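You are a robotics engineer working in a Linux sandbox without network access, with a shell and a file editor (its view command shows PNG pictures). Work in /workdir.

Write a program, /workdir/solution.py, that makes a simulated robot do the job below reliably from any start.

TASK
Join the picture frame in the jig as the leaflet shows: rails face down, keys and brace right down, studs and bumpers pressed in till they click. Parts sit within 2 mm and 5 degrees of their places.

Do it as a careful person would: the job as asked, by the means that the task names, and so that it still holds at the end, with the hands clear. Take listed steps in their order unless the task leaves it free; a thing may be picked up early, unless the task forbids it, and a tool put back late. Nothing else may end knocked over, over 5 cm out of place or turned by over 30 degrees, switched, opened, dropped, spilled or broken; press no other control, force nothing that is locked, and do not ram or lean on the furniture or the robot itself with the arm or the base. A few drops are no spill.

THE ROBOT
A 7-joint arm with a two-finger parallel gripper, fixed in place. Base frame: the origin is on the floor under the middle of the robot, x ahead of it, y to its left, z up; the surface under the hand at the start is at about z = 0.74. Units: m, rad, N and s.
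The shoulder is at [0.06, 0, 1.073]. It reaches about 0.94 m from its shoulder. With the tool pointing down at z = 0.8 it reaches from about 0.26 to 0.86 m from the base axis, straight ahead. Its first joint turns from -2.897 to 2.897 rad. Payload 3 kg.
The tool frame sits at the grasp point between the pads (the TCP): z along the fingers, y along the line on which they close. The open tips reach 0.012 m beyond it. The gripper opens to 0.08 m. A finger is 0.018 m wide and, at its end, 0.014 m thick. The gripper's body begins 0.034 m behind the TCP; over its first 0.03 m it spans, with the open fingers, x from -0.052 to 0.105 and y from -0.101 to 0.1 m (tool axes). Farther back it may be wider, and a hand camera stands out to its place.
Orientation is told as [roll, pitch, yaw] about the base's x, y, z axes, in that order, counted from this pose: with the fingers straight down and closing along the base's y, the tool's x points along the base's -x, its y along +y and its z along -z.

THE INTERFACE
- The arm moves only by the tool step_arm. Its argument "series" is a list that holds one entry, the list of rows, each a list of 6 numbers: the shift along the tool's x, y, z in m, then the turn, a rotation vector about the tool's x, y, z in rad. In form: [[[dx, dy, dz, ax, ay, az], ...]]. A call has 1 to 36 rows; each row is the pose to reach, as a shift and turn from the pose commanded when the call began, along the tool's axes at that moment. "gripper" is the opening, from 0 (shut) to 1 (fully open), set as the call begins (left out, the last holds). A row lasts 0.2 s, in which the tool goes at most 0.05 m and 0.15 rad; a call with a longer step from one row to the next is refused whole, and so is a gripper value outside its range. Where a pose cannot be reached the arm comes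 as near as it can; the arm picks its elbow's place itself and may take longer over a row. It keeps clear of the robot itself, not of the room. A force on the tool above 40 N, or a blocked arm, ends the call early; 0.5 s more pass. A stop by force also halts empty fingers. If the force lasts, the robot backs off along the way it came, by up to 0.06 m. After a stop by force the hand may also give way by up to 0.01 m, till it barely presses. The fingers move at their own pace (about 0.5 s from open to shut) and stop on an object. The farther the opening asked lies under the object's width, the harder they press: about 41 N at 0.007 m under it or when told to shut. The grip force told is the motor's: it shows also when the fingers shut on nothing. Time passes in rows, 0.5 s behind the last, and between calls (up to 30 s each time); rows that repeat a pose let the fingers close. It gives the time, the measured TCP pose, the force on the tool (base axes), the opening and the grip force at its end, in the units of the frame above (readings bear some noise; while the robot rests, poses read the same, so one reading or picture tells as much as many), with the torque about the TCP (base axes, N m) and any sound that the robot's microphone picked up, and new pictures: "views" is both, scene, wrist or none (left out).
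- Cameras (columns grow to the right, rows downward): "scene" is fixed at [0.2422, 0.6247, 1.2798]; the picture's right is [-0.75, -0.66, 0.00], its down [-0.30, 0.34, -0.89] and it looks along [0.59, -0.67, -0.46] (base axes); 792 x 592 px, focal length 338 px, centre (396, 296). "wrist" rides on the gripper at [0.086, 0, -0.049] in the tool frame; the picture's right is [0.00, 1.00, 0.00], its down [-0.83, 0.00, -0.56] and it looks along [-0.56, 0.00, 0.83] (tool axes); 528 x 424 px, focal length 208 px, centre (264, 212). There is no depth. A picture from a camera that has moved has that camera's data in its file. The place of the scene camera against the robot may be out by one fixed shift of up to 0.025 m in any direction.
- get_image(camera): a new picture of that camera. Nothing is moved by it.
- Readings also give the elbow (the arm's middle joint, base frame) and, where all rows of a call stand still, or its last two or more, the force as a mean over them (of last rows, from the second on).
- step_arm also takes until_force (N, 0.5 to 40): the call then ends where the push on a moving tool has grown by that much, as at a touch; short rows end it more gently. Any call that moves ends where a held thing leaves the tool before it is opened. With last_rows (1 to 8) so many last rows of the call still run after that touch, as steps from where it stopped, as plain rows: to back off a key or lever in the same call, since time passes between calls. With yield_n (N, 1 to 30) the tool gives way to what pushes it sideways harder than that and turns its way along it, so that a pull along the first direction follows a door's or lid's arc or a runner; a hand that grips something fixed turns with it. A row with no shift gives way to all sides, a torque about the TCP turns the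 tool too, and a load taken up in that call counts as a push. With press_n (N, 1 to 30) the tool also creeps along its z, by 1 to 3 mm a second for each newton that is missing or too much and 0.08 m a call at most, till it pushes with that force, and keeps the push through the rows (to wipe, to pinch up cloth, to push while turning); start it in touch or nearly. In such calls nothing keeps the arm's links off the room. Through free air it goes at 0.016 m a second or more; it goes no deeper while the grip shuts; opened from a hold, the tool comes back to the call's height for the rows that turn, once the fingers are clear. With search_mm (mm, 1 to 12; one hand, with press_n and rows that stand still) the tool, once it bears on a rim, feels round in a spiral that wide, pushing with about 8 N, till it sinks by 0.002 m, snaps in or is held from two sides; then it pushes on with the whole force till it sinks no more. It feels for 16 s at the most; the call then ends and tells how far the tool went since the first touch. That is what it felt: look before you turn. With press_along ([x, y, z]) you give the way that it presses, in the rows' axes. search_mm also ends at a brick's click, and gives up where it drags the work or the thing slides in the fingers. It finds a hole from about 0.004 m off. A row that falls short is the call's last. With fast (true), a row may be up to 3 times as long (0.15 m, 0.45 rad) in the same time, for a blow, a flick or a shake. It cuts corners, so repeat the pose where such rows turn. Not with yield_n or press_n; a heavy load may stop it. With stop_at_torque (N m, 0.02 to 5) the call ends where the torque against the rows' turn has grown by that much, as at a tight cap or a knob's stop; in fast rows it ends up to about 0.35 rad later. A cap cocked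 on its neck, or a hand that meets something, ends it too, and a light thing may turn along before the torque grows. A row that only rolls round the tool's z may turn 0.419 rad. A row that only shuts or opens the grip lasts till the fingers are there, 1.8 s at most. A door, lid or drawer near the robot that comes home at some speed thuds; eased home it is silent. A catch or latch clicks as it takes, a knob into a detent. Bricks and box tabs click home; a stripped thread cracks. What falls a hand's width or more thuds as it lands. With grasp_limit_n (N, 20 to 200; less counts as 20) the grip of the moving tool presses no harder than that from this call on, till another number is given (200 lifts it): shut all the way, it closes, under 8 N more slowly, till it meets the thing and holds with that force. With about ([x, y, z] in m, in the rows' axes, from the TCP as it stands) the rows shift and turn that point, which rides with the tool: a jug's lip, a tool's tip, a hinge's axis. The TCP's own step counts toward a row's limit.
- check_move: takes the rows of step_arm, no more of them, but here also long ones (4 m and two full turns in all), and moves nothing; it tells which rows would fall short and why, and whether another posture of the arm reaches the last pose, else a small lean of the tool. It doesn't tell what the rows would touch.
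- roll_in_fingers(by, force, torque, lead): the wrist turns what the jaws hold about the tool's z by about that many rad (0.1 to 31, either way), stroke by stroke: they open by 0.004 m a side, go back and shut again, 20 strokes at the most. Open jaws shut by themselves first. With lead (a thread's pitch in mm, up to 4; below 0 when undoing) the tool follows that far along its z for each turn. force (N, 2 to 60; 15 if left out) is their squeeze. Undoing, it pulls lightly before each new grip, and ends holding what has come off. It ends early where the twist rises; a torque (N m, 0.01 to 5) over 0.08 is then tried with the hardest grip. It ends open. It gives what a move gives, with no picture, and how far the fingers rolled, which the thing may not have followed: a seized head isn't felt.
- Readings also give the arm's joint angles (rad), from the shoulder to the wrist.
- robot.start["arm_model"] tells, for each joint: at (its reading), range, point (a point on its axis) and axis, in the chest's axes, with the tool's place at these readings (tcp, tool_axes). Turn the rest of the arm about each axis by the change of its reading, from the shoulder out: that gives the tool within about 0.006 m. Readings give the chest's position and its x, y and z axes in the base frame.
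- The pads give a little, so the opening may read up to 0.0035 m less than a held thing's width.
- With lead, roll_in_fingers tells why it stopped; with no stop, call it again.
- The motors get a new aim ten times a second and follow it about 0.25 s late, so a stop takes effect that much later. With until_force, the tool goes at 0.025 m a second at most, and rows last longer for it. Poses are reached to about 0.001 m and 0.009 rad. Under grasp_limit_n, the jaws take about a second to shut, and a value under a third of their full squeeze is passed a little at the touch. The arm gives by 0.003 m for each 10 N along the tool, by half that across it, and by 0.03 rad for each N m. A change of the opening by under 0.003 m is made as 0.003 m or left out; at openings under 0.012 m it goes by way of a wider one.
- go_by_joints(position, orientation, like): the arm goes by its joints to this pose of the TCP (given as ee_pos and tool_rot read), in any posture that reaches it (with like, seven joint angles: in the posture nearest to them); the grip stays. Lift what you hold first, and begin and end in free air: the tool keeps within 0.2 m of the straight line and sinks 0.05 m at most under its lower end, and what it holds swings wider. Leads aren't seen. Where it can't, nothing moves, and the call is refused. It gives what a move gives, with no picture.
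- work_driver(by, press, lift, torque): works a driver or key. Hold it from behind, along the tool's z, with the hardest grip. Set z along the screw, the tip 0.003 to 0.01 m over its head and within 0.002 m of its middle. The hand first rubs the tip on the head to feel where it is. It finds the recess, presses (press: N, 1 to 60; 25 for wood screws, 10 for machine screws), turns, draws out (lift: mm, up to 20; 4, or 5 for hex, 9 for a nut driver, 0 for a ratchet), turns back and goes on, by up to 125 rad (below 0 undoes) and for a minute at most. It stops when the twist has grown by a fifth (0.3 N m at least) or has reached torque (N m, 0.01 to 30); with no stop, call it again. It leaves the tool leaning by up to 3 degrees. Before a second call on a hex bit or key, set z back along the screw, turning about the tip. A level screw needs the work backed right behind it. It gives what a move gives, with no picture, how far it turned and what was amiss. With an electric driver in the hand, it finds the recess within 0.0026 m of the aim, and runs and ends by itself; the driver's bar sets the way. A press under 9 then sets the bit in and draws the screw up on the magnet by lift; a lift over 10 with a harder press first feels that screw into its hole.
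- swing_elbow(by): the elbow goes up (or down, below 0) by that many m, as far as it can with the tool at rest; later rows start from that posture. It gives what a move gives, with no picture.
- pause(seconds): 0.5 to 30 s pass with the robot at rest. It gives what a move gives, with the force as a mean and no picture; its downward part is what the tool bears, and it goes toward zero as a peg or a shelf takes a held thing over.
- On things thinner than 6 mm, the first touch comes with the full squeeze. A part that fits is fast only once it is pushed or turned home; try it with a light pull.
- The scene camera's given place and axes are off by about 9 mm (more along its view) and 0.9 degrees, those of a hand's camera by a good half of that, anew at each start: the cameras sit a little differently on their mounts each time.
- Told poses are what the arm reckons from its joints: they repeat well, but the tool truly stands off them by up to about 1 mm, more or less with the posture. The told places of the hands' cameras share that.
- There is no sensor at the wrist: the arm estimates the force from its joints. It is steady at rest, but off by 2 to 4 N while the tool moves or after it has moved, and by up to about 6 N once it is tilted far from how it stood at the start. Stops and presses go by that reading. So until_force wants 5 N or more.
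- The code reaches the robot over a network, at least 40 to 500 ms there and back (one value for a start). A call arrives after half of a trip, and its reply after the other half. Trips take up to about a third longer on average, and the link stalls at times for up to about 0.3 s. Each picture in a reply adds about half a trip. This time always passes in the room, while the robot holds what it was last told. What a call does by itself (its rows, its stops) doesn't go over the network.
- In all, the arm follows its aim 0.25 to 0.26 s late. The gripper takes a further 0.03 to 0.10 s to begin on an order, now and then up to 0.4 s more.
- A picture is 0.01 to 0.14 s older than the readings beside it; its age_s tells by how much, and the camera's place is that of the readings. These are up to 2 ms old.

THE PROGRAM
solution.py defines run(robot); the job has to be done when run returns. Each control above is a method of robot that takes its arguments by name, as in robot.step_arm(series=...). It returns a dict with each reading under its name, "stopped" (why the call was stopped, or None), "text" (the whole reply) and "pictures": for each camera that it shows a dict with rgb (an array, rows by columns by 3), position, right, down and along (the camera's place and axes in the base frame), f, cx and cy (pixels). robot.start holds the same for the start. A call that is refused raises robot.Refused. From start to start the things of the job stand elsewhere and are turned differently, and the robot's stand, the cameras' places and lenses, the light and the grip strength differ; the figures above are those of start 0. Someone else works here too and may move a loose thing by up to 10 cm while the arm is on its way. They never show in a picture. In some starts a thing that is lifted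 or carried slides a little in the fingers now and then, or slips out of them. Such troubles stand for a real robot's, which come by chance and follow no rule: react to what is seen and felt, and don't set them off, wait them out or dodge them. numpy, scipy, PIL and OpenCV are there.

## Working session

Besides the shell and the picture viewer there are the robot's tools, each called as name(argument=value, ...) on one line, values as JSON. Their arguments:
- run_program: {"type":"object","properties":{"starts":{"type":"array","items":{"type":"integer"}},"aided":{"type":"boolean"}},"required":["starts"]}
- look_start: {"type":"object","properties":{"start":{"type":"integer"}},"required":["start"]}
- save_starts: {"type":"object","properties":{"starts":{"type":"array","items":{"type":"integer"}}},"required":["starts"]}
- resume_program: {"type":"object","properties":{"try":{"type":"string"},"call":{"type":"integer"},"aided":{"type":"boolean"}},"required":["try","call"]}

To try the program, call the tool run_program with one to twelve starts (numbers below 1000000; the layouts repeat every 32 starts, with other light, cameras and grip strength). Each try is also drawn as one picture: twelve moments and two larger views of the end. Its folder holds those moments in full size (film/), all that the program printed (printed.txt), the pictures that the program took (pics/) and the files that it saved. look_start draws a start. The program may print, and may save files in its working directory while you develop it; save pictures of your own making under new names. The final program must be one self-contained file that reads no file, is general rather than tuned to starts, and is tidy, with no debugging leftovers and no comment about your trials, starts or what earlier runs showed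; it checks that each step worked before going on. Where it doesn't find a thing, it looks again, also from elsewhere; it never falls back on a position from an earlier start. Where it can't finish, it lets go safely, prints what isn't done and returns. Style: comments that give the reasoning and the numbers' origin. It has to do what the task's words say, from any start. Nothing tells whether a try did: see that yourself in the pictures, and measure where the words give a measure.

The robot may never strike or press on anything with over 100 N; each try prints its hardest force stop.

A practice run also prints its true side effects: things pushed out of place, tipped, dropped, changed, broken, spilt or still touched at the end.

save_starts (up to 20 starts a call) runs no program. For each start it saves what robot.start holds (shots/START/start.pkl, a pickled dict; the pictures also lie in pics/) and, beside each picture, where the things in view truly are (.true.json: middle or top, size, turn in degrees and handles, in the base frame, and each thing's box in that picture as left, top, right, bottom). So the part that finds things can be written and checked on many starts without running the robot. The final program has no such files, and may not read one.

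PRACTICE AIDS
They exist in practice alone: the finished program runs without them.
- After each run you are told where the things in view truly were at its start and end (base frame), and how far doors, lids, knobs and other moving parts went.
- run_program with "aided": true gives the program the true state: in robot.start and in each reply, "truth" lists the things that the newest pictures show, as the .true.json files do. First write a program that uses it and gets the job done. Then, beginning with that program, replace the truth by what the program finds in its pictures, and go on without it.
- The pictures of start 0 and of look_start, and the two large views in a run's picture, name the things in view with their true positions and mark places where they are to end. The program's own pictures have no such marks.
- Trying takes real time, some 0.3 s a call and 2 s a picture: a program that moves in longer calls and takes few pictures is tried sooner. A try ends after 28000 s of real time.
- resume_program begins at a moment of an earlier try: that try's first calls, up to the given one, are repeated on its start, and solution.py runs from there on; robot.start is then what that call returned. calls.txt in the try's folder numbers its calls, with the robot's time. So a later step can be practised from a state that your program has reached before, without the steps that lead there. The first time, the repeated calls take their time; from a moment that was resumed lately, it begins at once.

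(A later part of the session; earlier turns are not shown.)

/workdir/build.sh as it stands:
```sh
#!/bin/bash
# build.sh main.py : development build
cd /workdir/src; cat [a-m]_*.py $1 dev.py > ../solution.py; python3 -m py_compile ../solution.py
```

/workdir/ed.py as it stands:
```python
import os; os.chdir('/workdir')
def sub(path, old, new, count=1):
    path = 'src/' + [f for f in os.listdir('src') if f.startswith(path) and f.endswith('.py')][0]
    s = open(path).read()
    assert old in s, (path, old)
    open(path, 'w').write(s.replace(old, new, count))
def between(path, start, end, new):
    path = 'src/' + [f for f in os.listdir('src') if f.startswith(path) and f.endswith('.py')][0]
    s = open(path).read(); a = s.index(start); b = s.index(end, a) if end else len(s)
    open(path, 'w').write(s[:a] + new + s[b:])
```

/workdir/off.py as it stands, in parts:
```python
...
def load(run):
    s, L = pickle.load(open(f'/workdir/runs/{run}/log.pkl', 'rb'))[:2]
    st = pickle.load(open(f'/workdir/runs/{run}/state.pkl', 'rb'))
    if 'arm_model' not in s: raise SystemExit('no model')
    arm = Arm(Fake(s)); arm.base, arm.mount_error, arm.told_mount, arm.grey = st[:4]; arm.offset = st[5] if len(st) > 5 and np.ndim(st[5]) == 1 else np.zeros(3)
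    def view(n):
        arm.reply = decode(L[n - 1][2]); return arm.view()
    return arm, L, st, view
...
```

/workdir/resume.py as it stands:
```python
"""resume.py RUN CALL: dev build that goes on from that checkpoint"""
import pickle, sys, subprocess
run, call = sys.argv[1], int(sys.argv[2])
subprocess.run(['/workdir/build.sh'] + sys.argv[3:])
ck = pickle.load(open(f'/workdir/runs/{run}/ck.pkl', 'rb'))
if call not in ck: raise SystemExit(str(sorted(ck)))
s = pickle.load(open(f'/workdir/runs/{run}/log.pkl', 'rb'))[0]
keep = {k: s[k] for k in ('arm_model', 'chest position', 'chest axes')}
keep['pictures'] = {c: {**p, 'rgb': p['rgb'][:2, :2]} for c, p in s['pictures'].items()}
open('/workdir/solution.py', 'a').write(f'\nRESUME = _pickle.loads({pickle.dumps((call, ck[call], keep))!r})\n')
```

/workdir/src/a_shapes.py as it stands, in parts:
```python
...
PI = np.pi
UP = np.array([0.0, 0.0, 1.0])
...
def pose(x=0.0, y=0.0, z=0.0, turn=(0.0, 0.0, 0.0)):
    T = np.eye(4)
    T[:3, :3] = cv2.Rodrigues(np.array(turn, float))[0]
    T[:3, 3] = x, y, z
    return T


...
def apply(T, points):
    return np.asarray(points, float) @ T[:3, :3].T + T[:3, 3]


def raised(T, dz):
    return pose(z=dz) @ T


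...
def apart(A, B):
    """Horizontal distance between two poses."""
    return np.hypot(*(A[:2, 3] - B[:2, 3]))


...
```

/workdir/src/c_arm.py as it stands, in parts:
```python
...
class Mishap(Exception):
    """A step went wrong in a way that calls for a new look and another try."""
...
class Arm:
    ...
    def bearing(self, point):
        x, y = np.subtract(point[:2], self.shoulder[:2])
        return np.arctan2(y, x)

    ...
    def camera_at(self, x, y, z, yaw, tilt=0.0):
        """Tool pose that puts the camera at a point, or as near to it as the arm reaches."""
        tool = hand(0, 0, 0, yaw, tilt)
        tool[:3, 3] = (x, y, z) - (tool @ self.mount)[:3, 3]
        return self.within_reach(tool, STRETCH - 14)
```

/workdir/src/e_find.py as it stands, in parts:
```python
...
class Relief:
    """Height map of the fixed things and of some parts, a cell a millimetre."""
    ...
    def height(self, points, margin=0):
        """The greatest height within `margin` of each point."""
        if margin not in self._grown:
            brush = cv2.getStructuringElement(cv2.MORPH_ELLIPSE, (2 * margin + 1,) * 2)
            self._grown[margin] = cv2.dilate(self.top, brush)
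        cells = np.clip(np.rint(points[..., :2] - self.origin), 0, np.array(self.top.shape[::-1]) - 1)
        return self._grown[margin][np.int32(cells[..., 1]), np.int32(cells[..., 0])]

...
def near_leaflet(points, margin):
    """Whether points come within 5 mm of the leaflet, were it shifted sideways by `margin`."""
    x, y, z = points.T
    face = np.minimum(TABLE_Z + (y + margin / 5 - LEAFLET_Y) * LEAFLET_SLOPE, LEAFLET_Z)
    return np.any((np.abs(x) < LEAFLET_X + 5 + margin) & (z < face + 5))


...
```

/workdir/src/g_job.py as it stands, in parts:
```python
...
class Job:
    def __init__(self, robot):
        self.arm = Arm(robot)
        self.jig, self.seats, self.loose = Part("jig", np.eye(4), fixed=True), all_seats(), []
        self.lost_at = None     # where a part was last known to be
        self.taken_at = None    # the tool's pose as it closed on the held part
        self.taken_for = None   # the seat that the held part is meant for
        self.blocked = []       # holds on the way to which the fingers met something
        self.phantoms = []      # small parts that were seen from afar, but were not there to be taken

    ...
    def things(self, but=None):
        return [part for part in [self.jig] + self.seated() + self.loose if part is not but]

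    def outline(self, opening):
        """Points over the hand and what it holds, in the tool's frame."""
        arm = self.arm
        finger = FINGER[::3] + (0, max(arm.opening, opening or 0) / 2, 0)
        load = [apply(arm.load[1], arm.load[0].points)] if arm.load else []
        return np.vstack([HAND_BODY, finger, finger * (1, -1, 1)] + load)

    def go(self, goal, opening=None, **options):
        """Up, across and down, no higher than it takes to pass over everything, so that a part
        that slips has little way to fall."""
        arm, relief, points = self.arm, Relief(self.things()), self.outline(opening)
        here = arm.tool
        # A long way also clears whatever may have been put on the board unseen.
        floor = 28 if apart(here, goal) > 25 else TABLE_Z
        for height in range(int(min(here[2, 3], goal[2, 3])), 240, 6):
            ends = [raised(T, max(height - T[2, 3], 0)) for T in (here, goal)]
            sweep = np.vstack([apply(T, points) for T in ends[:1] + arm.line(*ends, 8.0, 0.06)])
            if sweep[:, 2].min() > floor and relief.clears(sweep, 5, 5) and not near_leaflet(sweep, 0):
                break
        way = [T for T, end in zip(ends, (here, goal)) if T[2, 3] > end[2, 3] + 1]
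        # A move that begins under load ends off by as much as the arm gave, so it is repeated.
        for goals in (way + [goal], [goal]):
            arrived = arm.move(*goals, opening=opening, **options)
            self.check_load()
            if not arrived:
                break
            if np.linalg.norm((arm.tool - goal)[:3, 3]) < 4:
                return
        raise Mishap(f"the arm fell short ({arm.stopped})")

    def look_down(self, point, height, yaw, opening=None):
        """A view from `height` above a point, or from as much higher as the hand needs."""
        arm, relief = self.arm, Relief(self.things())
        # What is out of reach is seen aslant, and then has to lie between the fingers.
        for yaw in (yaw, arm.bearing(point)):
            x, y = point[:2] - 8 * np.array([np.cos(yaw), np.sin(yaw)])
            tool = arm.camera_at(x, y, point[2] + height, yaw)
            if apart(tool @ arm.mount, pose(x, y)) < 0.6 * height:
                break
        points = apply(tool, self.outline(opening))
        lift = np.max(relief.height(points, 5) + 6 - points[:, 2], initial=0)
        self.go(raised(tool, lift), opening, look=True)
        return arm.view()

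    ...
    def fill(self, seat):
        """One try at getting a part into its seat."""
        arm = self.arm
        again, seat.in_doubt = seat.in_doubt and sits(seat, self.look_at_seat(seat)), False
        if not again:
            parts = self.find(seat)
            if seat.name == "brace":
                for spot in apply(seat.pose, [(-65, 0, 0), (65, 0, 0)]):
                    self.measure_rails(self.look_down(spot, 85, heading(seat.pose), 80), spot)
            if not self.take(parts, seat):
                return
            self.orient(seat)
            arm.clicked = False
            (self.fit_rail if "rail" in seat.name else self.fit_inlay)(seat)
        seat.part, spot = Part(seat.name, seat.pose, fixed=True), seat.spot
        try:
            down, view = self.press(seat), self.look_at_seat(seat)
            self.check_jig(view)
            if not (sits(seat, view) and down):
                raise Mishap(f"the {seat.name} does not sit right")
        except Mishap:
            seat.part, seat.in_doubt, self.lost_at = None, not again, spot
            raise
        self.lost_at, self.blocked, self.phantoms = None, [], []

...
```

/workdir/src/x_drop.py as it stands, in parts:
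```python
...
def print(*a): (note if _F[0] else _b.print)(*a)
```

resume_program(try="036_start146", call=26, aided=false)

```text
start 146: the program ran to its end; ended at 752 s after 292 calls; force stops 0; side effects: none; picture: runs/037_start146/film.png
truly, at the start (base frame, m): bottom rail middle [0.693, 0.273, 0.759], turned -9.0 degrees; plain rail middle [0.675, 0.196, 0.759], turned 0.0 degrees; short rail middle [0.715, 0.121, 0.759], turned 0.0 degrees; short rail middle [0.725, -0.324, 0.759], turned 0.0 degrees; dovetail key middle [0.56, -0.515, 0.768], turned -90.0 degrees; dovetail key middle [0.61, -0.515, 0.768], turned -90.0 degrees; dovetail key middle [0.66, -0.515, 0.768], turned -90.0 degrees; dovetail key middle [0.71, -0.515, 0.768], turned -90.0 degrees; pine brace middle [0.725, -0.415, 0.756], turned -90.0 degrees; hanging stud middle [0.489, -0.29, 0.748], turned 152.0 degrees; rubber bumper middle [0.482, 0.08, 0.75], turned 72.0 degrees; hanging stud middle [0.585, -0.423, 0.757], turned 42.0 degrees; rubber bumper middle [0.569, 0.055, 0.759], turned -120.0 degrees
truly, at the end (base frame, m): bottom rail middle [0.586, -0.13, 0.771], turned -90.0 degrees; plain rail middle [0.724, -0.131, 0.771], turned 90.0 degrees; short rail middle [0.655, -0.031, 0.771], turned 180.0 degrees; short rail middle [0.655, -0.229, 0.771], turned 0.0 degrees; dovetail key middle [0.586, -0.229, 0.775], turned -44.0 degrees; dovetail key middle [0.586, -0.031, 0.775], turned -136.0 degrees; dovetail key middle [0.724, -0.032, 0.775], turned -45.0 degrees; dovetail key middle [0.724, -0.229, 0.775], turned 42.0 degrees; pine brace middle [0.655, -0.13, 0.775], turned -90.0 degrees; hanging stud middle [0.655, -0.029, 0.786],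 turned 50.0 degrees; rubber bumper middle [0.584, -0.192, 0.784], turned 41.0 degrees; hanging stud middle [0.655, -0.232, 0.786], turned -98.0 degrees; rubber bumper middle [0.584, -0.068, 0.784], turned 165.0 degrees; corner jig middle [0.655, -0.13, 0.759], turned -90.0 degrees; green work board middle [0.675, -0.13, 0.751], turned -90.0 degrees; joining leaflet middle [0.945, -0.13, 0.873], turned -90.0 degrees
```

```bash
cd /workdir && cp -r src src_bak_v2 && ./build.sh x_drop.py && cat src/x_drop.py | head -40; tail -3 solution.py | cut -c1-100
```

```text
import random as _rnd
_R = _rnd.Random()
DROP = {'bottom rail': 0.15, 'plain rail': 0.15, 'short rail': 0.3, 'key': 0.3, 'brace': 0.5, 'stud': 0.25, 'bumper': 0.3}
UPTO = 13
_arm_run = Arm.run
def _dr(self, poses, opening=None, look=False, **options):
    name = self.load and next(n for n, s in SHAPES.items() if s is self.load[0])
    if name and len(poses) > 4 and apart(poses[0], poses[-1]) > 30 and not options and _R.random() < DROP.get(name, 0):
        k = _R.randrange(1 if name != 'short rail' else len(poses) // 3, len(poses) - 2)
        _arm_run(self, poses[:k])
        if self.stopped: return
        _arm_run(self, poses[k:k + 1], self.opening + 12)
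        note('DROPPED', name, self.tool[:3, 3], np.degrees(yaw_of(self.tool)))
        _arm_run(self, [raised(self.tool, 25)]); _arm_run(self, [self.tool] * 2, 0)
        self.reply = dict(self.reply, stopped='the held thing left the tool')
        T = raised(self.tool, -25) @ self.load[1]
        return
    _arm_run(self, poses, opening, look, **options)
Arm.run = _dr
_seats = all_seats
def all_seats(): return _seats()[:UPTO]
_find = Job.find
def _f(self, seat):
    lost = self.lost_at is not None
    try: return _find(self, seat)
    finally:
        if lost:
            for t in self.arm.reply.get('truth', []):
                if t.get('tilt') and any(w in t['name'] for w in ('rail', 'brace')): note('TRUTH', t['name'], apply(self.arm.base, 1e3 * np.array(t['centre'])), 'tilt', t['tilt'])
Job.find = _f
TRIES = 14

import builtins as _b
def print(*a): (note if _F[0] else _b.print)(*a)
    finally:
        note('cpu', _time.process_time() - t)
        _pickle.dump((dict(robot.start), _LOG), open('log.pkl', 'wb')); _pickle.dump(_CK, open('ck.p
```

run_program(starts=[158,159,160,161,162,163], aided=true)

```text
start 158: the program ran to its end; ended at 505 s after 231 calls; force stops 13, the hardest at 70 N; side effects: none; picture: runs/038_start158/film.png
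truly, at the start (base frame, m): bottom rail middle [0.582, 0.404, 0.759], turned -29.0 degrees; plain rail middle [0.625, 0.296, 0.759], turned 0.0 degrees; short rail middle [0.677, 0.199, 0.759], turned 172.0 degrees; short rail middle [0.675, -0.224, 0.759], turned 0.0 degrees; dovetail key middle [0.51, -0.415, 0.768], turned -90.0 degrees; dovetail key middle [0.56, -0.415, 0.768], turned -90.0 degrees; dovetail key middle [0.61, -0.415, 0.768], turned -90.0 degrees; dovetail key middle [0.66, -0.415, 0.768], turned -90.0 degrees; pine brace middle [0.679, -0.332, 0.756], turned 94.0 degrees; hanging stud middle [0.438, -0.196, 0.748], turned 94.0 degrees; rubber bumper middle [0.515, 0.235, 0.764], turned -90.0 degrees; hanging stud middle [0.419, -0.331, 0.748], turned -62.0 degrees; rubber bumper middle [0.428, 0.144, 0.75], turned -48.0 degrees
truly, at the end (base frame, m): bottom rail middle [0.536, -0.03, 0.771], turned -90.0 degrees; plain rail middle [0.674, -0.03, 0.771], turned 90.0 degrees; short rail middle [0.605, 0.069, 0.771], turned -180.0 degrees; short rail middle [0.605, -0.129, 0.771], turned 0.0 degrees; dovetail key middle [0.771, -0.022, 0.756], turned -7.0 degrees; pine brace middle [0.679, -0.332, 0.756], turned 94.0 degrees; hanging stud middle [0.438, -0.196, 0.748], turned 94.0 degrees; rubber bumper middle [0.515, 0.235, 0.764], turned -90.0 degrees; hanging stud middle [0.419, -0.331, 0.748], turned -62.0 degrees; rubber bumper middle [0.428, 0.144, 0.75], turned -48.0 degrees; joining leaflet middle [0.904, -0.031, 0.873], turned -90.0 degrees; green work board middle [0.625, -0.03, 0.751], turned -90.0 degrees; corner jig middle [0.605, -0.03, 0.759], turned -90.0 degrees

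start 159: the program ran to its end; ended at 957 s after 465 calls; force stops 0; side effects: none; picture: runs/038_start159/film.png
truly, at the start (base frame, m): bottom rail middle [0.625, 0.571, 0.759], turned 0.0 degrees; plain rail middle [0.625, 0.496, 0.759], turned 0.0 degrees; short rail middle [0.695, 0.419, 0.759], turned 165.0 degrees; short rail middle [0.675, -0.024, 0.759], turned 0.0 degrees; dovetail key middle [0.51, -0.215, 0.768], turned -90.0 degrees; dovetail key middle [0.56, -0.215, 0.768], turned -90.0 degrees; dovetail key middle [0.61, -0.215, 0.768], turned -90.0 degrees; dovetail key middle [0.66, -0.215, 0.768], turned -90.0 degrees; pine brace middle [0.741, -0.164, 0.756], turned 31.0 degrees; hanging stud middle [0.489, -0.016, 0.757], turned 64.0 degrees; rubber bumper middle [0.515, 0.435, 0.764], turned -90.0 degrees; hanging stud middle [0.536, -0.172, 0.757], turned -90.0 degrees; rubber bumper middle [0.514, 0.356, 0.759], turned -19.0 degrees; corner jig middle [0.605, 0.17, 0.759], turned -90.0 degrees; green work board middle [0.625, 0.17, 0.751], turned -90.0 degrees
truly, at the end (base frame, m): bottom rail middle [0.536, 0.171, 0.771], turned -90.0 degrees; plain rail middle [0.674, 0.17, 0.771], turned 90.0 degrees; short rail middle [0.605, 0.269, 0.771], turned 180.0 degrees; short rail middle [0.605, 0.071, 0.771], turned 0.0 degrees; dovetail key middle [0.536, 0.27, 0.775], turned -135.0 degrees; dovetail key middle [0.674, 0.071, 0.775], turned -138.0 degrees; dovetail key middle [0.674, 0.269, 0.775], turned -43.0 degrees; dovetail key middle [0.535, 0.071, 0.775], turned -45.0 degrees; pine brace middle [0.605, 0.17, 0.775], turned 90.0 degrees; hanging stud middle [0.605, 0.272, 0.786], turned 47.0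 degrees; rubber bumper middle [0.533, 0.109, 0.784], turned -120.0 degrees; hanging stud middle [0.605, 0.069, 0.786], turned -57.0 degrees; rubber bumper middle [0.533, 0.233, 0.784], turned 117.0 degrees; corner jig middle [0.605, 0.17, 0.759], turned -90.0 degrees; green work board middle [0.625, 0.17, 0.751], turned -90.0 degrees; joining leaflet middle [0.895, 0.17, 0.873], turned -90.0 degrees

start 160: the program ran to its end; ended at 953 s after 451 calls; force stops 0; side effects: none; picture: runs/038_start160/film.png
truly, at the start (base frame, m): bottom rail middle [0.699, 0.373, 0.759], turned 166.0 degrees; plain rail middle [0.675, 0.296, 0.759], turned 0.0 degrees; short rail middle [0.737, 0.232, 0.759], turned 167.0 degrees; short rail middle [0.725, -0.224, 0.759], turned 0.0 degrees; dovetail key middle [0.56, -0.415, 0.768], turned -90.0 degrees; dovetail key middle [0.61, -0.415, 0.768], turned -90.0 degrees; dovetail key middle [0.66, -0.415, 0.768], turned -90.0 degrees; dovetail key middle [0.71, -0.415, 0.768], turned -90.0 degrees; pine brace middle [0.757, -0.314, 0.756], turned -109.0 degrees; hanging stud middle [0.485, -0.264, 0.748], turned -115.0 degrees; rubber bumper middle [0.511, 0.253, 0.759], turned -38.0 degrees; hanging stud middle [0.586, -0.345, 0.757], turned 119.0 degrees; rubber bumper middle [0.493, 0.129, 0.75], turned -118.0 degrees; corner jig middle [0.655, -0.03, 0.759], turned -90.0 degrees; green work board middle [0.675, -0.03, 0.751], turned -90.0 degrees
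truly, at the end (base frame, m): bottom rail middle [0.586, -0.03, 0.771], turned -90.0 degrees; plain rail middle [0.724, -0.03, 0.771], turned 90.0 degrees; short rail middle [0.655, 0.069, 0.771], turned 180.0 degrees; short rail middle [0.655, -0.129, 0.771], turned 0.0 degrees; dovetail key middle [0.586, 0.069, 0.775], turned -135.0 degrees; dovetail key middle [0.586, -0.129, 0.775], turned -43.0 degrees; dovetail key middle [0.724, 0.069, 0.775], turned 135.0 degrees; dovetail key middle [0.724, -0.129, 0.775], turned -135.0 degrees; pine brace middle [0.655, -0.03, 0.775], turned -90.0 degrees; hanging stud middle [0.655, 0.072, 0.786], turned -92.0 degrees; rubber bumper middle [0.584, -0.092, 0.784], turned -83.0 degrees; hanging stud middle [0.655, -0.131, 0.786], turned -66.0 degrees; rubber bumper middle [0.583, 0.032, 0.784], turned -133.0 degrees; corner jig middle [0.655, -0.03, 0.759], turned -90.0 degrees; green work board middle [0.675, -0.03, 0.751], turned -90.0 degrees; joining leaflet middle [0.945, -0.03, 0.873], turned -90.0 degrees

start 161: the program ran to its end; ended at 1081 s after 501 calls; force stops 0; side effects: none; picture: runs/038_start161/film.png
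truly, at the start (base frame, m): bottom rail middle [0.182, 0.814, 0.759], turned 56.0 degrees; plain rail middle [0.268, 0.757, 0.759], turned 45.0 degrees; short rail middle [0.349, 0.733, 0.759], turned 45.0 degrees; short rail middle [0.671, 0.425, 0.759], turned 45.0 degrees; dovetail key middle [0.689, 0.174, 0.768], turned -45.0 degrees; dovetail key middle [0.725, 0.209, 0.768], turned -45.0 degrees; dovetail key middle [0.76, 0.244, 0.768], turned -45.0 degrees; dovetail key middle [0.795, 0.28, 0.768], turned -45.0 degrees; pine brace middle [0.735, 0.361, 0.756], turned -45.0 degrees; hanging stud middle [0.494, 0.312, 0.757], turned -77.0 degrees; rubber bumper middle [0.149, 0.603, 0.75], turned 73.0 degrees; hanging stud middle [0.603, 0.197, 0.757], turned 103.0 degrees; rubber bumper middle [0.219, 0.526, 0.75], turned -144.0 degrees; corner jig middle [0.484, 0.513, 0.759], turned -45.0 degrees; green work board middle [0.498, 0.527, 0.751], turned -45.0 degrees
truly, at the end (base frame, m): bottom rail middle [0.435, 0.464, 0.771], turned -45.0 degrees; plain rail middle [0.533, 0.562, 0.771], turned 135.0 degrees; short rail middle [0.414, 0.582, 0.771], turned -135.0 degrees; short rail middle [0.555, 0.443, 0.771], turned 45.0 degrees; dovetail key middle [0.366, 0.534, 0.775], turned -90.0 degrees; dovetail key middle [0.505, 0.394, 0.775], turned 2.0 degrees; dovetail key middle [0.463, 0.631, 0.775], turned 1.0 degrees; dovetail key middle [0.603, 0.492, 0.775], turned -90.0 degrees; pine brace middle [0.484, 0.513, 0.775], turned -45.0 degrees; hanging stud middle [0.412, 0.584, 0.786], turned 133.0 degrees; rubber bumper middle [0.478, 0.418, 0.784], turned 73.0 degrees; hanging stud middle [0.556, 0.441, 0.786], turned -56.0 degrees; rubber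 bumper middle [0.39, 0.506, 0.784], turned -148.0 degrees; corner jig middle [0.484, 0.513, 0.759], turned -45.0 degrees; green work board middle [0.498, 0.527, 0.751], turned -45.0 degrees; joining leaflet middle [0.689, 0.718, 0.873], turned -45.0 degrees

start 162: the program ran to its end; ended at 769 s after 362 calls; force stops 0; side effects: none; picture: runs/038_start162/film.png
truly, at the start (base frame, m): bottom rail middle [0.675, 0.371, 0.759], turned 0.0 degrees; plain rail middle [0.673, 0.323, 0.759], turned 0.0 degrees; short rail middle [0.715, 0.221, 0.759], turned 0.0 degrees; short rail middle [0.725, -0.224, 0.759], turned 0.0 degrees; dovetail key middle [0.56, -0.415, 0.768], turned -90.0 degrees; dovetail key middle [0.61, -0.415, 0.768], turned -90.0 degrees; dovetail key middle [0.66, -0.415, 0.768], turned -90.0 degrees; dovetail key middle [0.71, -0.415, 0.768], turned -90.0 degrees; pine brace middle [0.814, -0.361, 0.756], turned -50.0 degrees; hanging stud middle [0.564, -0.209, 0.757], turned 41.0 degrees; rubber bumper middle [0.463, 0.22, 0.75], turned 169.0 degrees; hanging stud middle [0.565, -0.29, 0.766], turned -90.0 degrees; rubber bumper middle [0.465, 0.141, 0.75], turned 154.0 degrees
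truly, at the end (base frame, m): bottom rail middle [0.586, -0.03, 0.771], turned -90.0 degrees; plain rail middle [0.725, -0.03, 0.771], turned 90.0 degrees; short rail middle [0.655, 0.07, 0.771], turned 180.0 degrees; short rail middle [0.655, -0.129, 0.771], turned 0.0 degrees; dovetail key middle [0.586, 0.069, 0.775], turned -136.0 degrees; dovetail key middle [0.586, -0.129, 0.775], turned -46.0 degrees; dovetail key middle [0.724, 0.07, 0.775], turned -45.0 degrees; dovetail key middle [0.724, -0.129, 0.775], turned -136.0 degrees; pine brace middle [0.655, -0.03, 0.775], turned 90.0 degrees; hanging stud middle [0.655, 0.072, 0.786], turned 71.0 degrees; rubber bumper middle [0.583, -0.092, 0.784], turned 0.0 degrees; hanging stud middle [0.656, -0.132, 0.786], turned -75.0 degrees; rubber bumper middle [0.583, 0.032, 0.784], turned 139.0 degrees; corner jig middle [0.655, -0.03, 0.759], turned -90.0 degrees; green work board middle [0.675, -0.03, 0.751], turned -90.0 degrees; joining leaflet middle [0.946, -0.026, 0.873], turned -90.0 degrees

start 163: the program ran to its end; ended at 787 s after 392 calls; force stops 0; side effects: none; picture: runs/038_start163/film.png
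truly, at the start (base frame, m): bottom rail middle [0.675, 0.471, 0.759], turned 0.0 degrees; plain rail middle [0.675, 0.396, 0.759], turned 0.0 degrees; short rail middle [0.715, 0.321, 0.759], turned 0.0 degrees; short rail middle [0.725, -0.124, 0.759], turned 0.0 degrees; dovetail key middle [0.56, -0.315, 0.768], turned -90.0 degrees; dovetail key middle [0.61, -0.315, 0.768], turned -90.0 degrees; dovetail key middle [0.66, -0.315, 0.768], turned -90.0 degrees; dovetail key middle [0.71, -0.315, 0.768], turned -90.0 degrees; pine brace middle [0.721, -0.246, 0.756], turned 91.0 degrees; hanging stud middle [0.468, -0.12, 0.748], turned -169.0 degrees; rubber bumper middle [0.522, 0.335, 0.759], turned 150.0 degrees; hanging stud middle [0.485, -0.168, 0.748], turned -122.0 degrees; rubber bumper middle [0.553, 0.246, 0.759], turned -134.0 degrees
truly, at the end (base frame, m): bottom rail middle [0.587, 0.07, 0.771], turned -90.0 degrees; plain rail middle [0.725, 0.07, 0.771], turned 90.0 degrees; short rail middle [0.656, 0.169, 0.771], turned 180.0 degrees; short rail middle [0.655, -0.03, 0.771], turned 0.0 degrees; dovetail key middle [0.587, 0.169, 0.775], turned -135.0 degrees; dovetail key middle [0.586, -0.029, 0.775], turned -45.0 degrees; dovetail key middle [0.725, 0.169, 0.775], turned -44.0 degrees; dovetail key middle [0.724, -0.029, 0.775], turned -134.0 degrees; pine brace middle [0.655, 0.07, 0.775], turned 90.0 degrees; hanging stud middle [0.656, 0.172, 0.786], turned 86.0 degrees; rubber bumper middle [0.584, 0.008, 0.784], turned 150.0 degrees; hanging stud middle [0.655, -0.032, 0.786], turned 42.0 degrees; rubber bumper middle [0.584, 0.132, 0.784], turned -179.0 degrees; corner jig middle [0.655, 0.07, 0.759], turned -90.0 degrees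; green work board middle [0.675, 0.07, 0.751], turned -90.0 degrees; joining leaflet middle [0.945, 0.07, 0.873], turned -90.0 degrees
```

```bash
cd /workdir && f=runs/038_start158/notes.txt; n=$(grep -n -E "force on the tool (was|rose|went|exc)|above 40|blocked|fell short" $f | head -1 | cut -d: -f1); sed -n "$((n-14)),$((n+26))p" $f | grep -v -E "  fit|holes|checkpoint" | cut -c1-200; grep -E "MISHAP|DROPPED" $f | cut -c1-110 | uniq -c -f1 | tail -12
```

```text
#207   run 1 [-48.82 101.96  67.63] -> [-49.5  102.14  67.86] [0.30 1.40 -0.40] 31.00 {'gripper': 0.39}  []
#207 DROPPED key [-49.5  102.14  67.86] 126.55
#208   run 1 [-49.5  102.14  92.86] -> [-49.87 101.71  93.36] [0.60 -0.50 0.40] 31.00 {}  []
#209   run 2 [-49.87 101.71  93.36] -> [-50.07 101.61  93.06] [0.90 -0.50 0.40] 0.00 {'gripper': 0.0}  []
#209 MISHAP the part slipped out of the fingers 
#209 Trying again: the part slipped out of the fingers.
#210   run 9 [-46.38  58.56 205.18] -> [-46.    58.39 204.81] [1.80 0.00 -0.30] 80.00 {'gripper': 1.0}  []
#211   run 5 [-16.38 148.56 205.18] -> [-16.   148.86 205.07] [0.70 -0.70 -0.10] 80.00 {'gripper': 1.0}  []
#211 found key [ -6.45 167.69   5.5 ] 82.78 up -0.00 0.75 True
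#211 hold key indirect [ 0.   -7.    8.01] yaw -5.27 tilt 0.00 open 28.00 cost 14.18
#212   run 8 [  6.5  239.24  60.16] -> [  6.89 242.24  99.84] [-3.70 -0.40 2.50] 80.00 {'gripper': 1.0} stopped in row 7: the force on the tool passed its []
#212 MISHAP the arm fell short (stopped in row 7: the force on the tool passed its limit at 54 N (the readings are from after the stop); the commanded pose is now the measured one) 
#212 Trying again: the arm fell short (stopped in row 7: the force on the tool passed its limit at 54 N (the readings are from after the stop); the commanded pose is now the measured one).
#212 hold key indirect [ 0.   -7.    8.01] yaw -5.27 tilt 0.00 open 28.00 cost 14.18
#213   run 6 [  6.5  239.24  60.16] -> [  6.69 239.74  98.14] [-6.10 0.60 3.80] 80.00 {'gripper': 1.0} stopped in row 5: the force on the tool passed its []
#213 MISHAP the arm fell short (stopped in row 5: the force on the tool passed its limit at 57 N (the readings are from after the stop); the commanded pose is now the measured one) 
#213 Trying again: the arm fell short (stopped in row 5: the force on the tool passed its limit at 57 N (the readings are from after the stop); the commanded pose is now the measured one).
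#214   run 10 [-51.3    9.46 137.16] -> [-52.53   8.57 138.07] [-0.80 -0.20 0.90] 80.00 {'gripper': 1.0}  []
#215   run 6 [ 58.7    9.46 137.16] -> [ 58.87   9.54 137.95] [0.00 0.60 -0.10] 80.00 {'gripper': 1.0}  []
#215   jig [ 0.41 -0.09] 0.40 0.98 59
#215 SEATED bottom rail [ 0.22 -0.19  0.01] [0.   0.   0.06] 0.93
#215 SEATED plain rail [ 0.24 -0.25  0.02] [-0.   -0.   -0.17] 0.96
#215 SEATED short rail [ 0.03 -0.08  0.02] [-0.    0.    0.09] 0.95
#215 SEATED short rail [-0.42  0.24 -0.01] [-0.    0.    0.14] 0.92
#215 SEATED key [0. 0. 0.] 1.00
#215 SEATED key [0. 0. 0.] 1.00
#215 SEATED key [0. 0. 0.] 0.99
#215 hold key indirect [ 0.   -7.    8.01] yaw -5.27 tilt 0.00 open 28.00 cost 14.18
#216   run 11 [  6.5  239.24  60.16] -> [  6.09 240.74 100.84] [-2.80 0.00 6.00] 80.00 {'gripper': 1.0} stopped in row 10: the force on the tool passed it []
#216 MISHAP the arm fell short (stopped in row 10: the force on the tool passed its limit at 70 N (the readings are from after the stop); the commanded pose is now the measured one) 
#216 Trying again: the arm fell short (stopped in row 10: the force on the tool passed its limit at 70 N (the readings are from after the stop); the commanded pose is now the measured one).
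#216 hold key indirect [ 0.   -7.    8.01] yaw -5.27 tilt 0.00 open 28.00 cost 14.18
#217   run 6 [  6.5  239.24  60.16] -> [  5.79 241.24 102.14] [-6.00 -0.70 3.90] 80.00 {'gripper': 1.0} stopped in row 5: the force on the tool passed its []
#217 MISHAP the arm fell short (stopped in row 5: the force on the tool passed its limit at 40 N (the readings are from after the stop); the commanded pose is now the measured one) 
#217 Trying again: the arm fell short (stopped in row 5: the force on the tool passed its limit at 40 N (the readings are from after the stop); the commanded pose is now the measured one).
      1 #213 MISHAP the arm fell short (stopped in row 5: the force on the tool passed its limit at 57 N (the readings
      1 #216 MISHAP the arm fell short (stopped in row 10: the force on the tool passed its limit at 70 N (the reading
      1 #217 MISHAP the arm fell short (stopped in row 5: the force on the tool passed its limit at 40 N (the readings
      1 #218 MISHAP the arm fell short (stopped in row 5: the force on the tool passed its limit at 48 N (the readings
      1 #219 MISHAP the arm fell short (stopped in row 5: the force on the tool passed its limit at 40 N (the readings
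      1 #222 MISHAP the arm fell short (stopped in row 10: the force on the tool passed its limit at 48 N (the reading
      1 #223 MISHAP the arm fell short (stopped in row 5: the force on the tool passed its limit at 54 N (the readings
      1 #224 MISHAP the arm fell short (stopped in row 5: the force on the tool passed its limit at 46 N (the readings
      1 #225 MISHAP the arm fell short (stopped in row 5: the force on the tool passed its limit at 61 N (the readings
      1 #228 MISHAP the arm fell short (stopped in row 10: the force on the tool passed its limit at 52 N (the reading
      1 #229 MISHAP the arm fell short (stopped in row 5: the force on the tool passed its limit at 59 N (the readings
      1 #230 MISHAP the arm fell short (stopped in row 5: the force on the tool passed its limit at 45 N (the readings
```

```bash
cd /workdir && python3 - <<'E'
from ed import *
between('g_', "        arm, relief = self.arm, Relief(self.things())\n        # What is out of reach", "        self.go(raised(tool, lift), opening, look=True)",
'''        arm, relief, outline = self.arm, Relief(self.things()), self.outline(opening)

        def placed(yaw):
            x, y = point[:2] - 8 * np.array([np.cos(yaw), np.sin(yaw)])
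            return arm.camera_at(x, y, point[2] + height, yaw)

        tool = placed(yaw)
        # What is out of reach is seen aslant, and then has to lie between the fingers.
        if apart(tool @ arm.mount, pose(*point)) > 0.6 * height:
            tool = placed(arm.bearing(point))
        # What lies at the leaflet's foot is seen with the hand turned toward the robot.
        if near_leaflet(apply(tool, outline), 40):
            tool = placed(arm.bearing(point) + PI)
        points = apply(tool, outline)
        lift = np.max(relief.height(points, 5) + 6 - points[:, 2], initial=0)
        while near_leaflet(points + lift * UP, 40):
            lift += 5
''')
sub('g_', '''        here = arm.tool
        # A long way''', '''        here = arm.tool
        if near_leaflet(apply(goal, points), 0):
            raise Mishap("the leaflet is in the way")
        if self.wary:
            options["until_force"] = 15
        # A long way''')
sub('g_', '''            if not arrived:
                break
''', '''            if not arrived:
                self.wary = True
                break
''')
sub('g_', '''        self.phantoms = []      #''', '''        self.wary = False       # the hand has run into something, so it goes by feel for now
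        self.phantoms = []      #''')
sub('g_', "self.lost_at, self.blocked, self.phantoms = None, [], []", "self.lost_at, self.blocked, self.phantoms, self.wary = None, [], [], False")
E
grep -n "\.travel(\|arm.move(" src/d_jig.py | cut -c1-150; grep -h -o "stopped in row [0-9]*: the force on the tool passed" runs/03[4-7]*/notes.txt | wc -l; grep -B3 "force on the tool passed" runs/036_start152/notes.txt | cut -c1-170; python3 -c "
import pickle;print([c for c in sorted(pickle.load(open('runs/038_start158/ck.pkl','rb'))) if 195<c<215])"; python3 resume.py 038_start158 209
```

```text
51:        arm.travel(arm.camera_at(x, y, z + 290, bearing), z + 200, look=True, opening=80)
74:        arm.travel(arm.camera_at(x, y, z, PI / 2 + yaw, tilt), 75, look=True)
87:    arm.travel(raised(tool, 10), 75, opening=0)
88:    arm.move(raised(tool, -6), step=1.5, until_force=6)
91:    arm.move(raised(tool, 60))
1
#272   run 1 [-305.57 -117.44   53.34] -> [-305.67 -117.44   53.34] [-1.90 0.80 -1.50] 32.00 {'gripper': 0.4000025477569027}  []
#273   run 2 [-305.74 -117.98   41.37] -> [-305.68 -118.91   41.73] [-1.60 -0.30 -2.20] 32.00 {}  []
#274   run 8 [-305.74 -117.98   23.25] -> [-305.71 -116.88   23.04] [-1.70 1.00 -2.40] 32.00 {'until_force': 8}  []
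#275   run 4 [-305.71 -116.88   23.04] -> [-306.41 -116.29   27.14] [0.10 0.30 3.10] 14.40 {'gripper': 0.0} stopped in row 1: the force on the tool passed its []
[198, 209, 212, 213]
```

resume_program(try="038_start158", call=209, aided=true)

```text
start 158: the program ran to its end; ended at 870 s after 202 calls; force stops 0; side effects: none; picture: runs/039_start158/film.png
truly, at the start (base frame, m): bottom rail middle [0.582, 0.404, 0.759], turned -29.0 degrees; plain rail middle [0.625, 0.296, 0.759], turned 0.0 degrees; short rail middle [0.677, 0.199, 0.759], turned 172.0 degrees; short rail middle [0.675, -0.224, 0.759], turned 0.0 degrees; dovetail key middle [0.51, -0.415, 0.768], turned -90.0 degrees; dovetail key middle [0.56, -0.415, 0.768], turned -90.0 degrees; dovetail key middle [0.61, -0.415, 0.768], turned -90.0 degrees; dovetail key middle [0.66, -0.415, 0.768], turned -90.0 degrees; pine brace middle [0.679, -0.332, 0.756], turned 94.0 degrees; hanging stud middle [0.438, -0.196, 0.748], turned 94.0 degrees; rubber bumper middle [0.515, 0.235, 0.764], turned -90.0 degrees; hanging stud middle [0.419, -0.331, 0.748], turned -62.0 degrees; rubber bumper middle [0.428, 0.144, 0.75], turned -48.0 degrees
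truly, at the end (base frame, m): bottom rail middle [0.536, -0.03, 0.771], turned -90.0 degrees; plain rail middle [0.674, -0.03, 0.771], turned 90.0 degrees; short rail middle [0.605, 0.069, 0.771], turned 180.0 degrees; short rail middle [0.605, -0.129, 0.771], turned 0.0 degrees; dovetail key middle [0.535, 0.069, 0.775], turned -135.0 degrees; dovetail key middle [0.536, -0.129, 0.775], turned -45.0 degrees; dovetail key middle [0.674, 0.069, 0.775], turned -45.0 degrees; dovetail key middle [0.674, -0.129, 0.775], turned -138.0 degrees; pine brace middle [0.605, -0.03, 0.775], turned 90.0 degrees; hanging stud middle [0.605, 0.072, 0.786], turned -39.0 degrees; rubber bumper middle [0.533, -0.092, 0.784], turned -139.0 degrees; hanging stud middle [0.605, -0.131, 0.786], turned -53.0 degrees; rubber bumper middle [0.533, 0.032, 0.784], turned -78.0 degrees; corner jig middle [0.605, -0.03, 0.759], turned -90.0 degrees; green work board middle [0.625, -0.03, 0.751], turned -90.0 degrees; joining leaflet middle [0.895, -0.03, 0.873], turned -90.0 degrees
Trying again: the part slipped out of the fingers.
Trying again: the part slipped out of the fingers.
```

```bash
cd /workdir && python3 final.py && wc solution.py && grep -n "note(\|#D\|trial\|start [0-9]" solution.py | head
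```

```text
undefined set()
2189 lines; over 110: []
  2189  14276 109460 solution.py
```

```bash
cd /workdir && cat final.py && ls
```

```text
"""final.py: writes the finished solution.py"""
import glob, ast, re
text = ''.join(l for f in sorted(glob.glob('/workdir/src/[a-m]_*.py')) if not f.endswith('dev.py') for l in open(f) if not l.rstrip().endswith('#D'))
open('/workdir/solution.py', 'w').write(text)
tree = ast.parse(text)
words = re.findall(r'\w+', re.sub(r'""".*?"""|#[^\n]*', '', text, flags=re.S))
for n in ast.walk(tree):
    if isinstance(n, (ast.FunctionDef, ast.ClassDef)) and words.count(n.name) < 2: print('unused', n.name)
    if isinstance(n, ast.FunctionDef):
        st = {m.id for m in ast.walk(n) if isinstance(m, ast.Name) and isinstance(m.ctx, ast.Store)} | {a.arg for a in n.args.args}
        ld = {m.id for m in ast.walk(n) if isinstance(m, ast.Name) and isinstance(m.ctx, ast.Load)}
        if st - ld - {'_', 'self'}: print('unused in', n.name, st - ld - {'_', 'self'})
for n in tree.body:
    if isinstance(n, ast.Assign):
        for m in ast.walk(n.targets[0]):
            if isinstance(m, ast.Name) and words.count(m.id) < 2: print('unused', m.id)
for a in {n.attr for n in ast.walk(tree) if isinstance(n, ast.Attribute) and isinstance(n.ctx, ast.Store)} - {n.attr for n in ast.walk(tree) if isinstance(n, ast.Attribute) and isinstance(n.ctx, ast.Load)}: print('attr never read', a)
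import builtins
defined = {n.id for n in ast.walk(tree) if isinstance(n, ast.Name) and isinstance(n.ctx, ast.Store)} | {n.name for n in ast.walk(tree) if isinstance(n, (ast.FunctionDef, ast.ClassDef, ast.ExceptHandler))} | {n.arg for n in ast.walk(tree) if isinstance(n, ast.arg)} | {(n.asname or n.name) for n in ast.walk(tree) if isinstance(n, ast.alias)} | set(dir(builtins))
print('undefined', {n.id for n in ast.walk(tree) if isinstance(n, ast.Name)} - defined)
L = text.splitlines(); print(len(L), 'lines; over 110:', [(i + 1, len(l)) for i, l in enumerate(L) if len(l) > 110])
__pycache__
build.sh
cal0.npy
cal0.py
cal0b.npy
cal1.py
d0
data0.pkl
drops.py
dump2.py
ed.py
explore.py
final.py
fitgeo.py
geo.py
lib0.py
mont.py
off.py
pics
res31.py
resume.py
runs
shots
solution.py
solution_final_v1.py
src
src_bak_0324
src_bak_v1
src_bak_v2
start0
summ.py
t_cal.py
t_cal2.py
t_cal3.py
t_calib.py
t_close.py
t_dims.py
t_find.py
t_fing.py
t_fing2.py
t_flip.py
t_hist.py
t_inhand.py
t_jig.py
t_keys.py
t_leaf.py
t_leaf2.py
t_over.py
t_plan.py
t_push.py
t_small.py
t_small2.py
t_small3.py
t_tint.py
t_txt.py
tile.py
```

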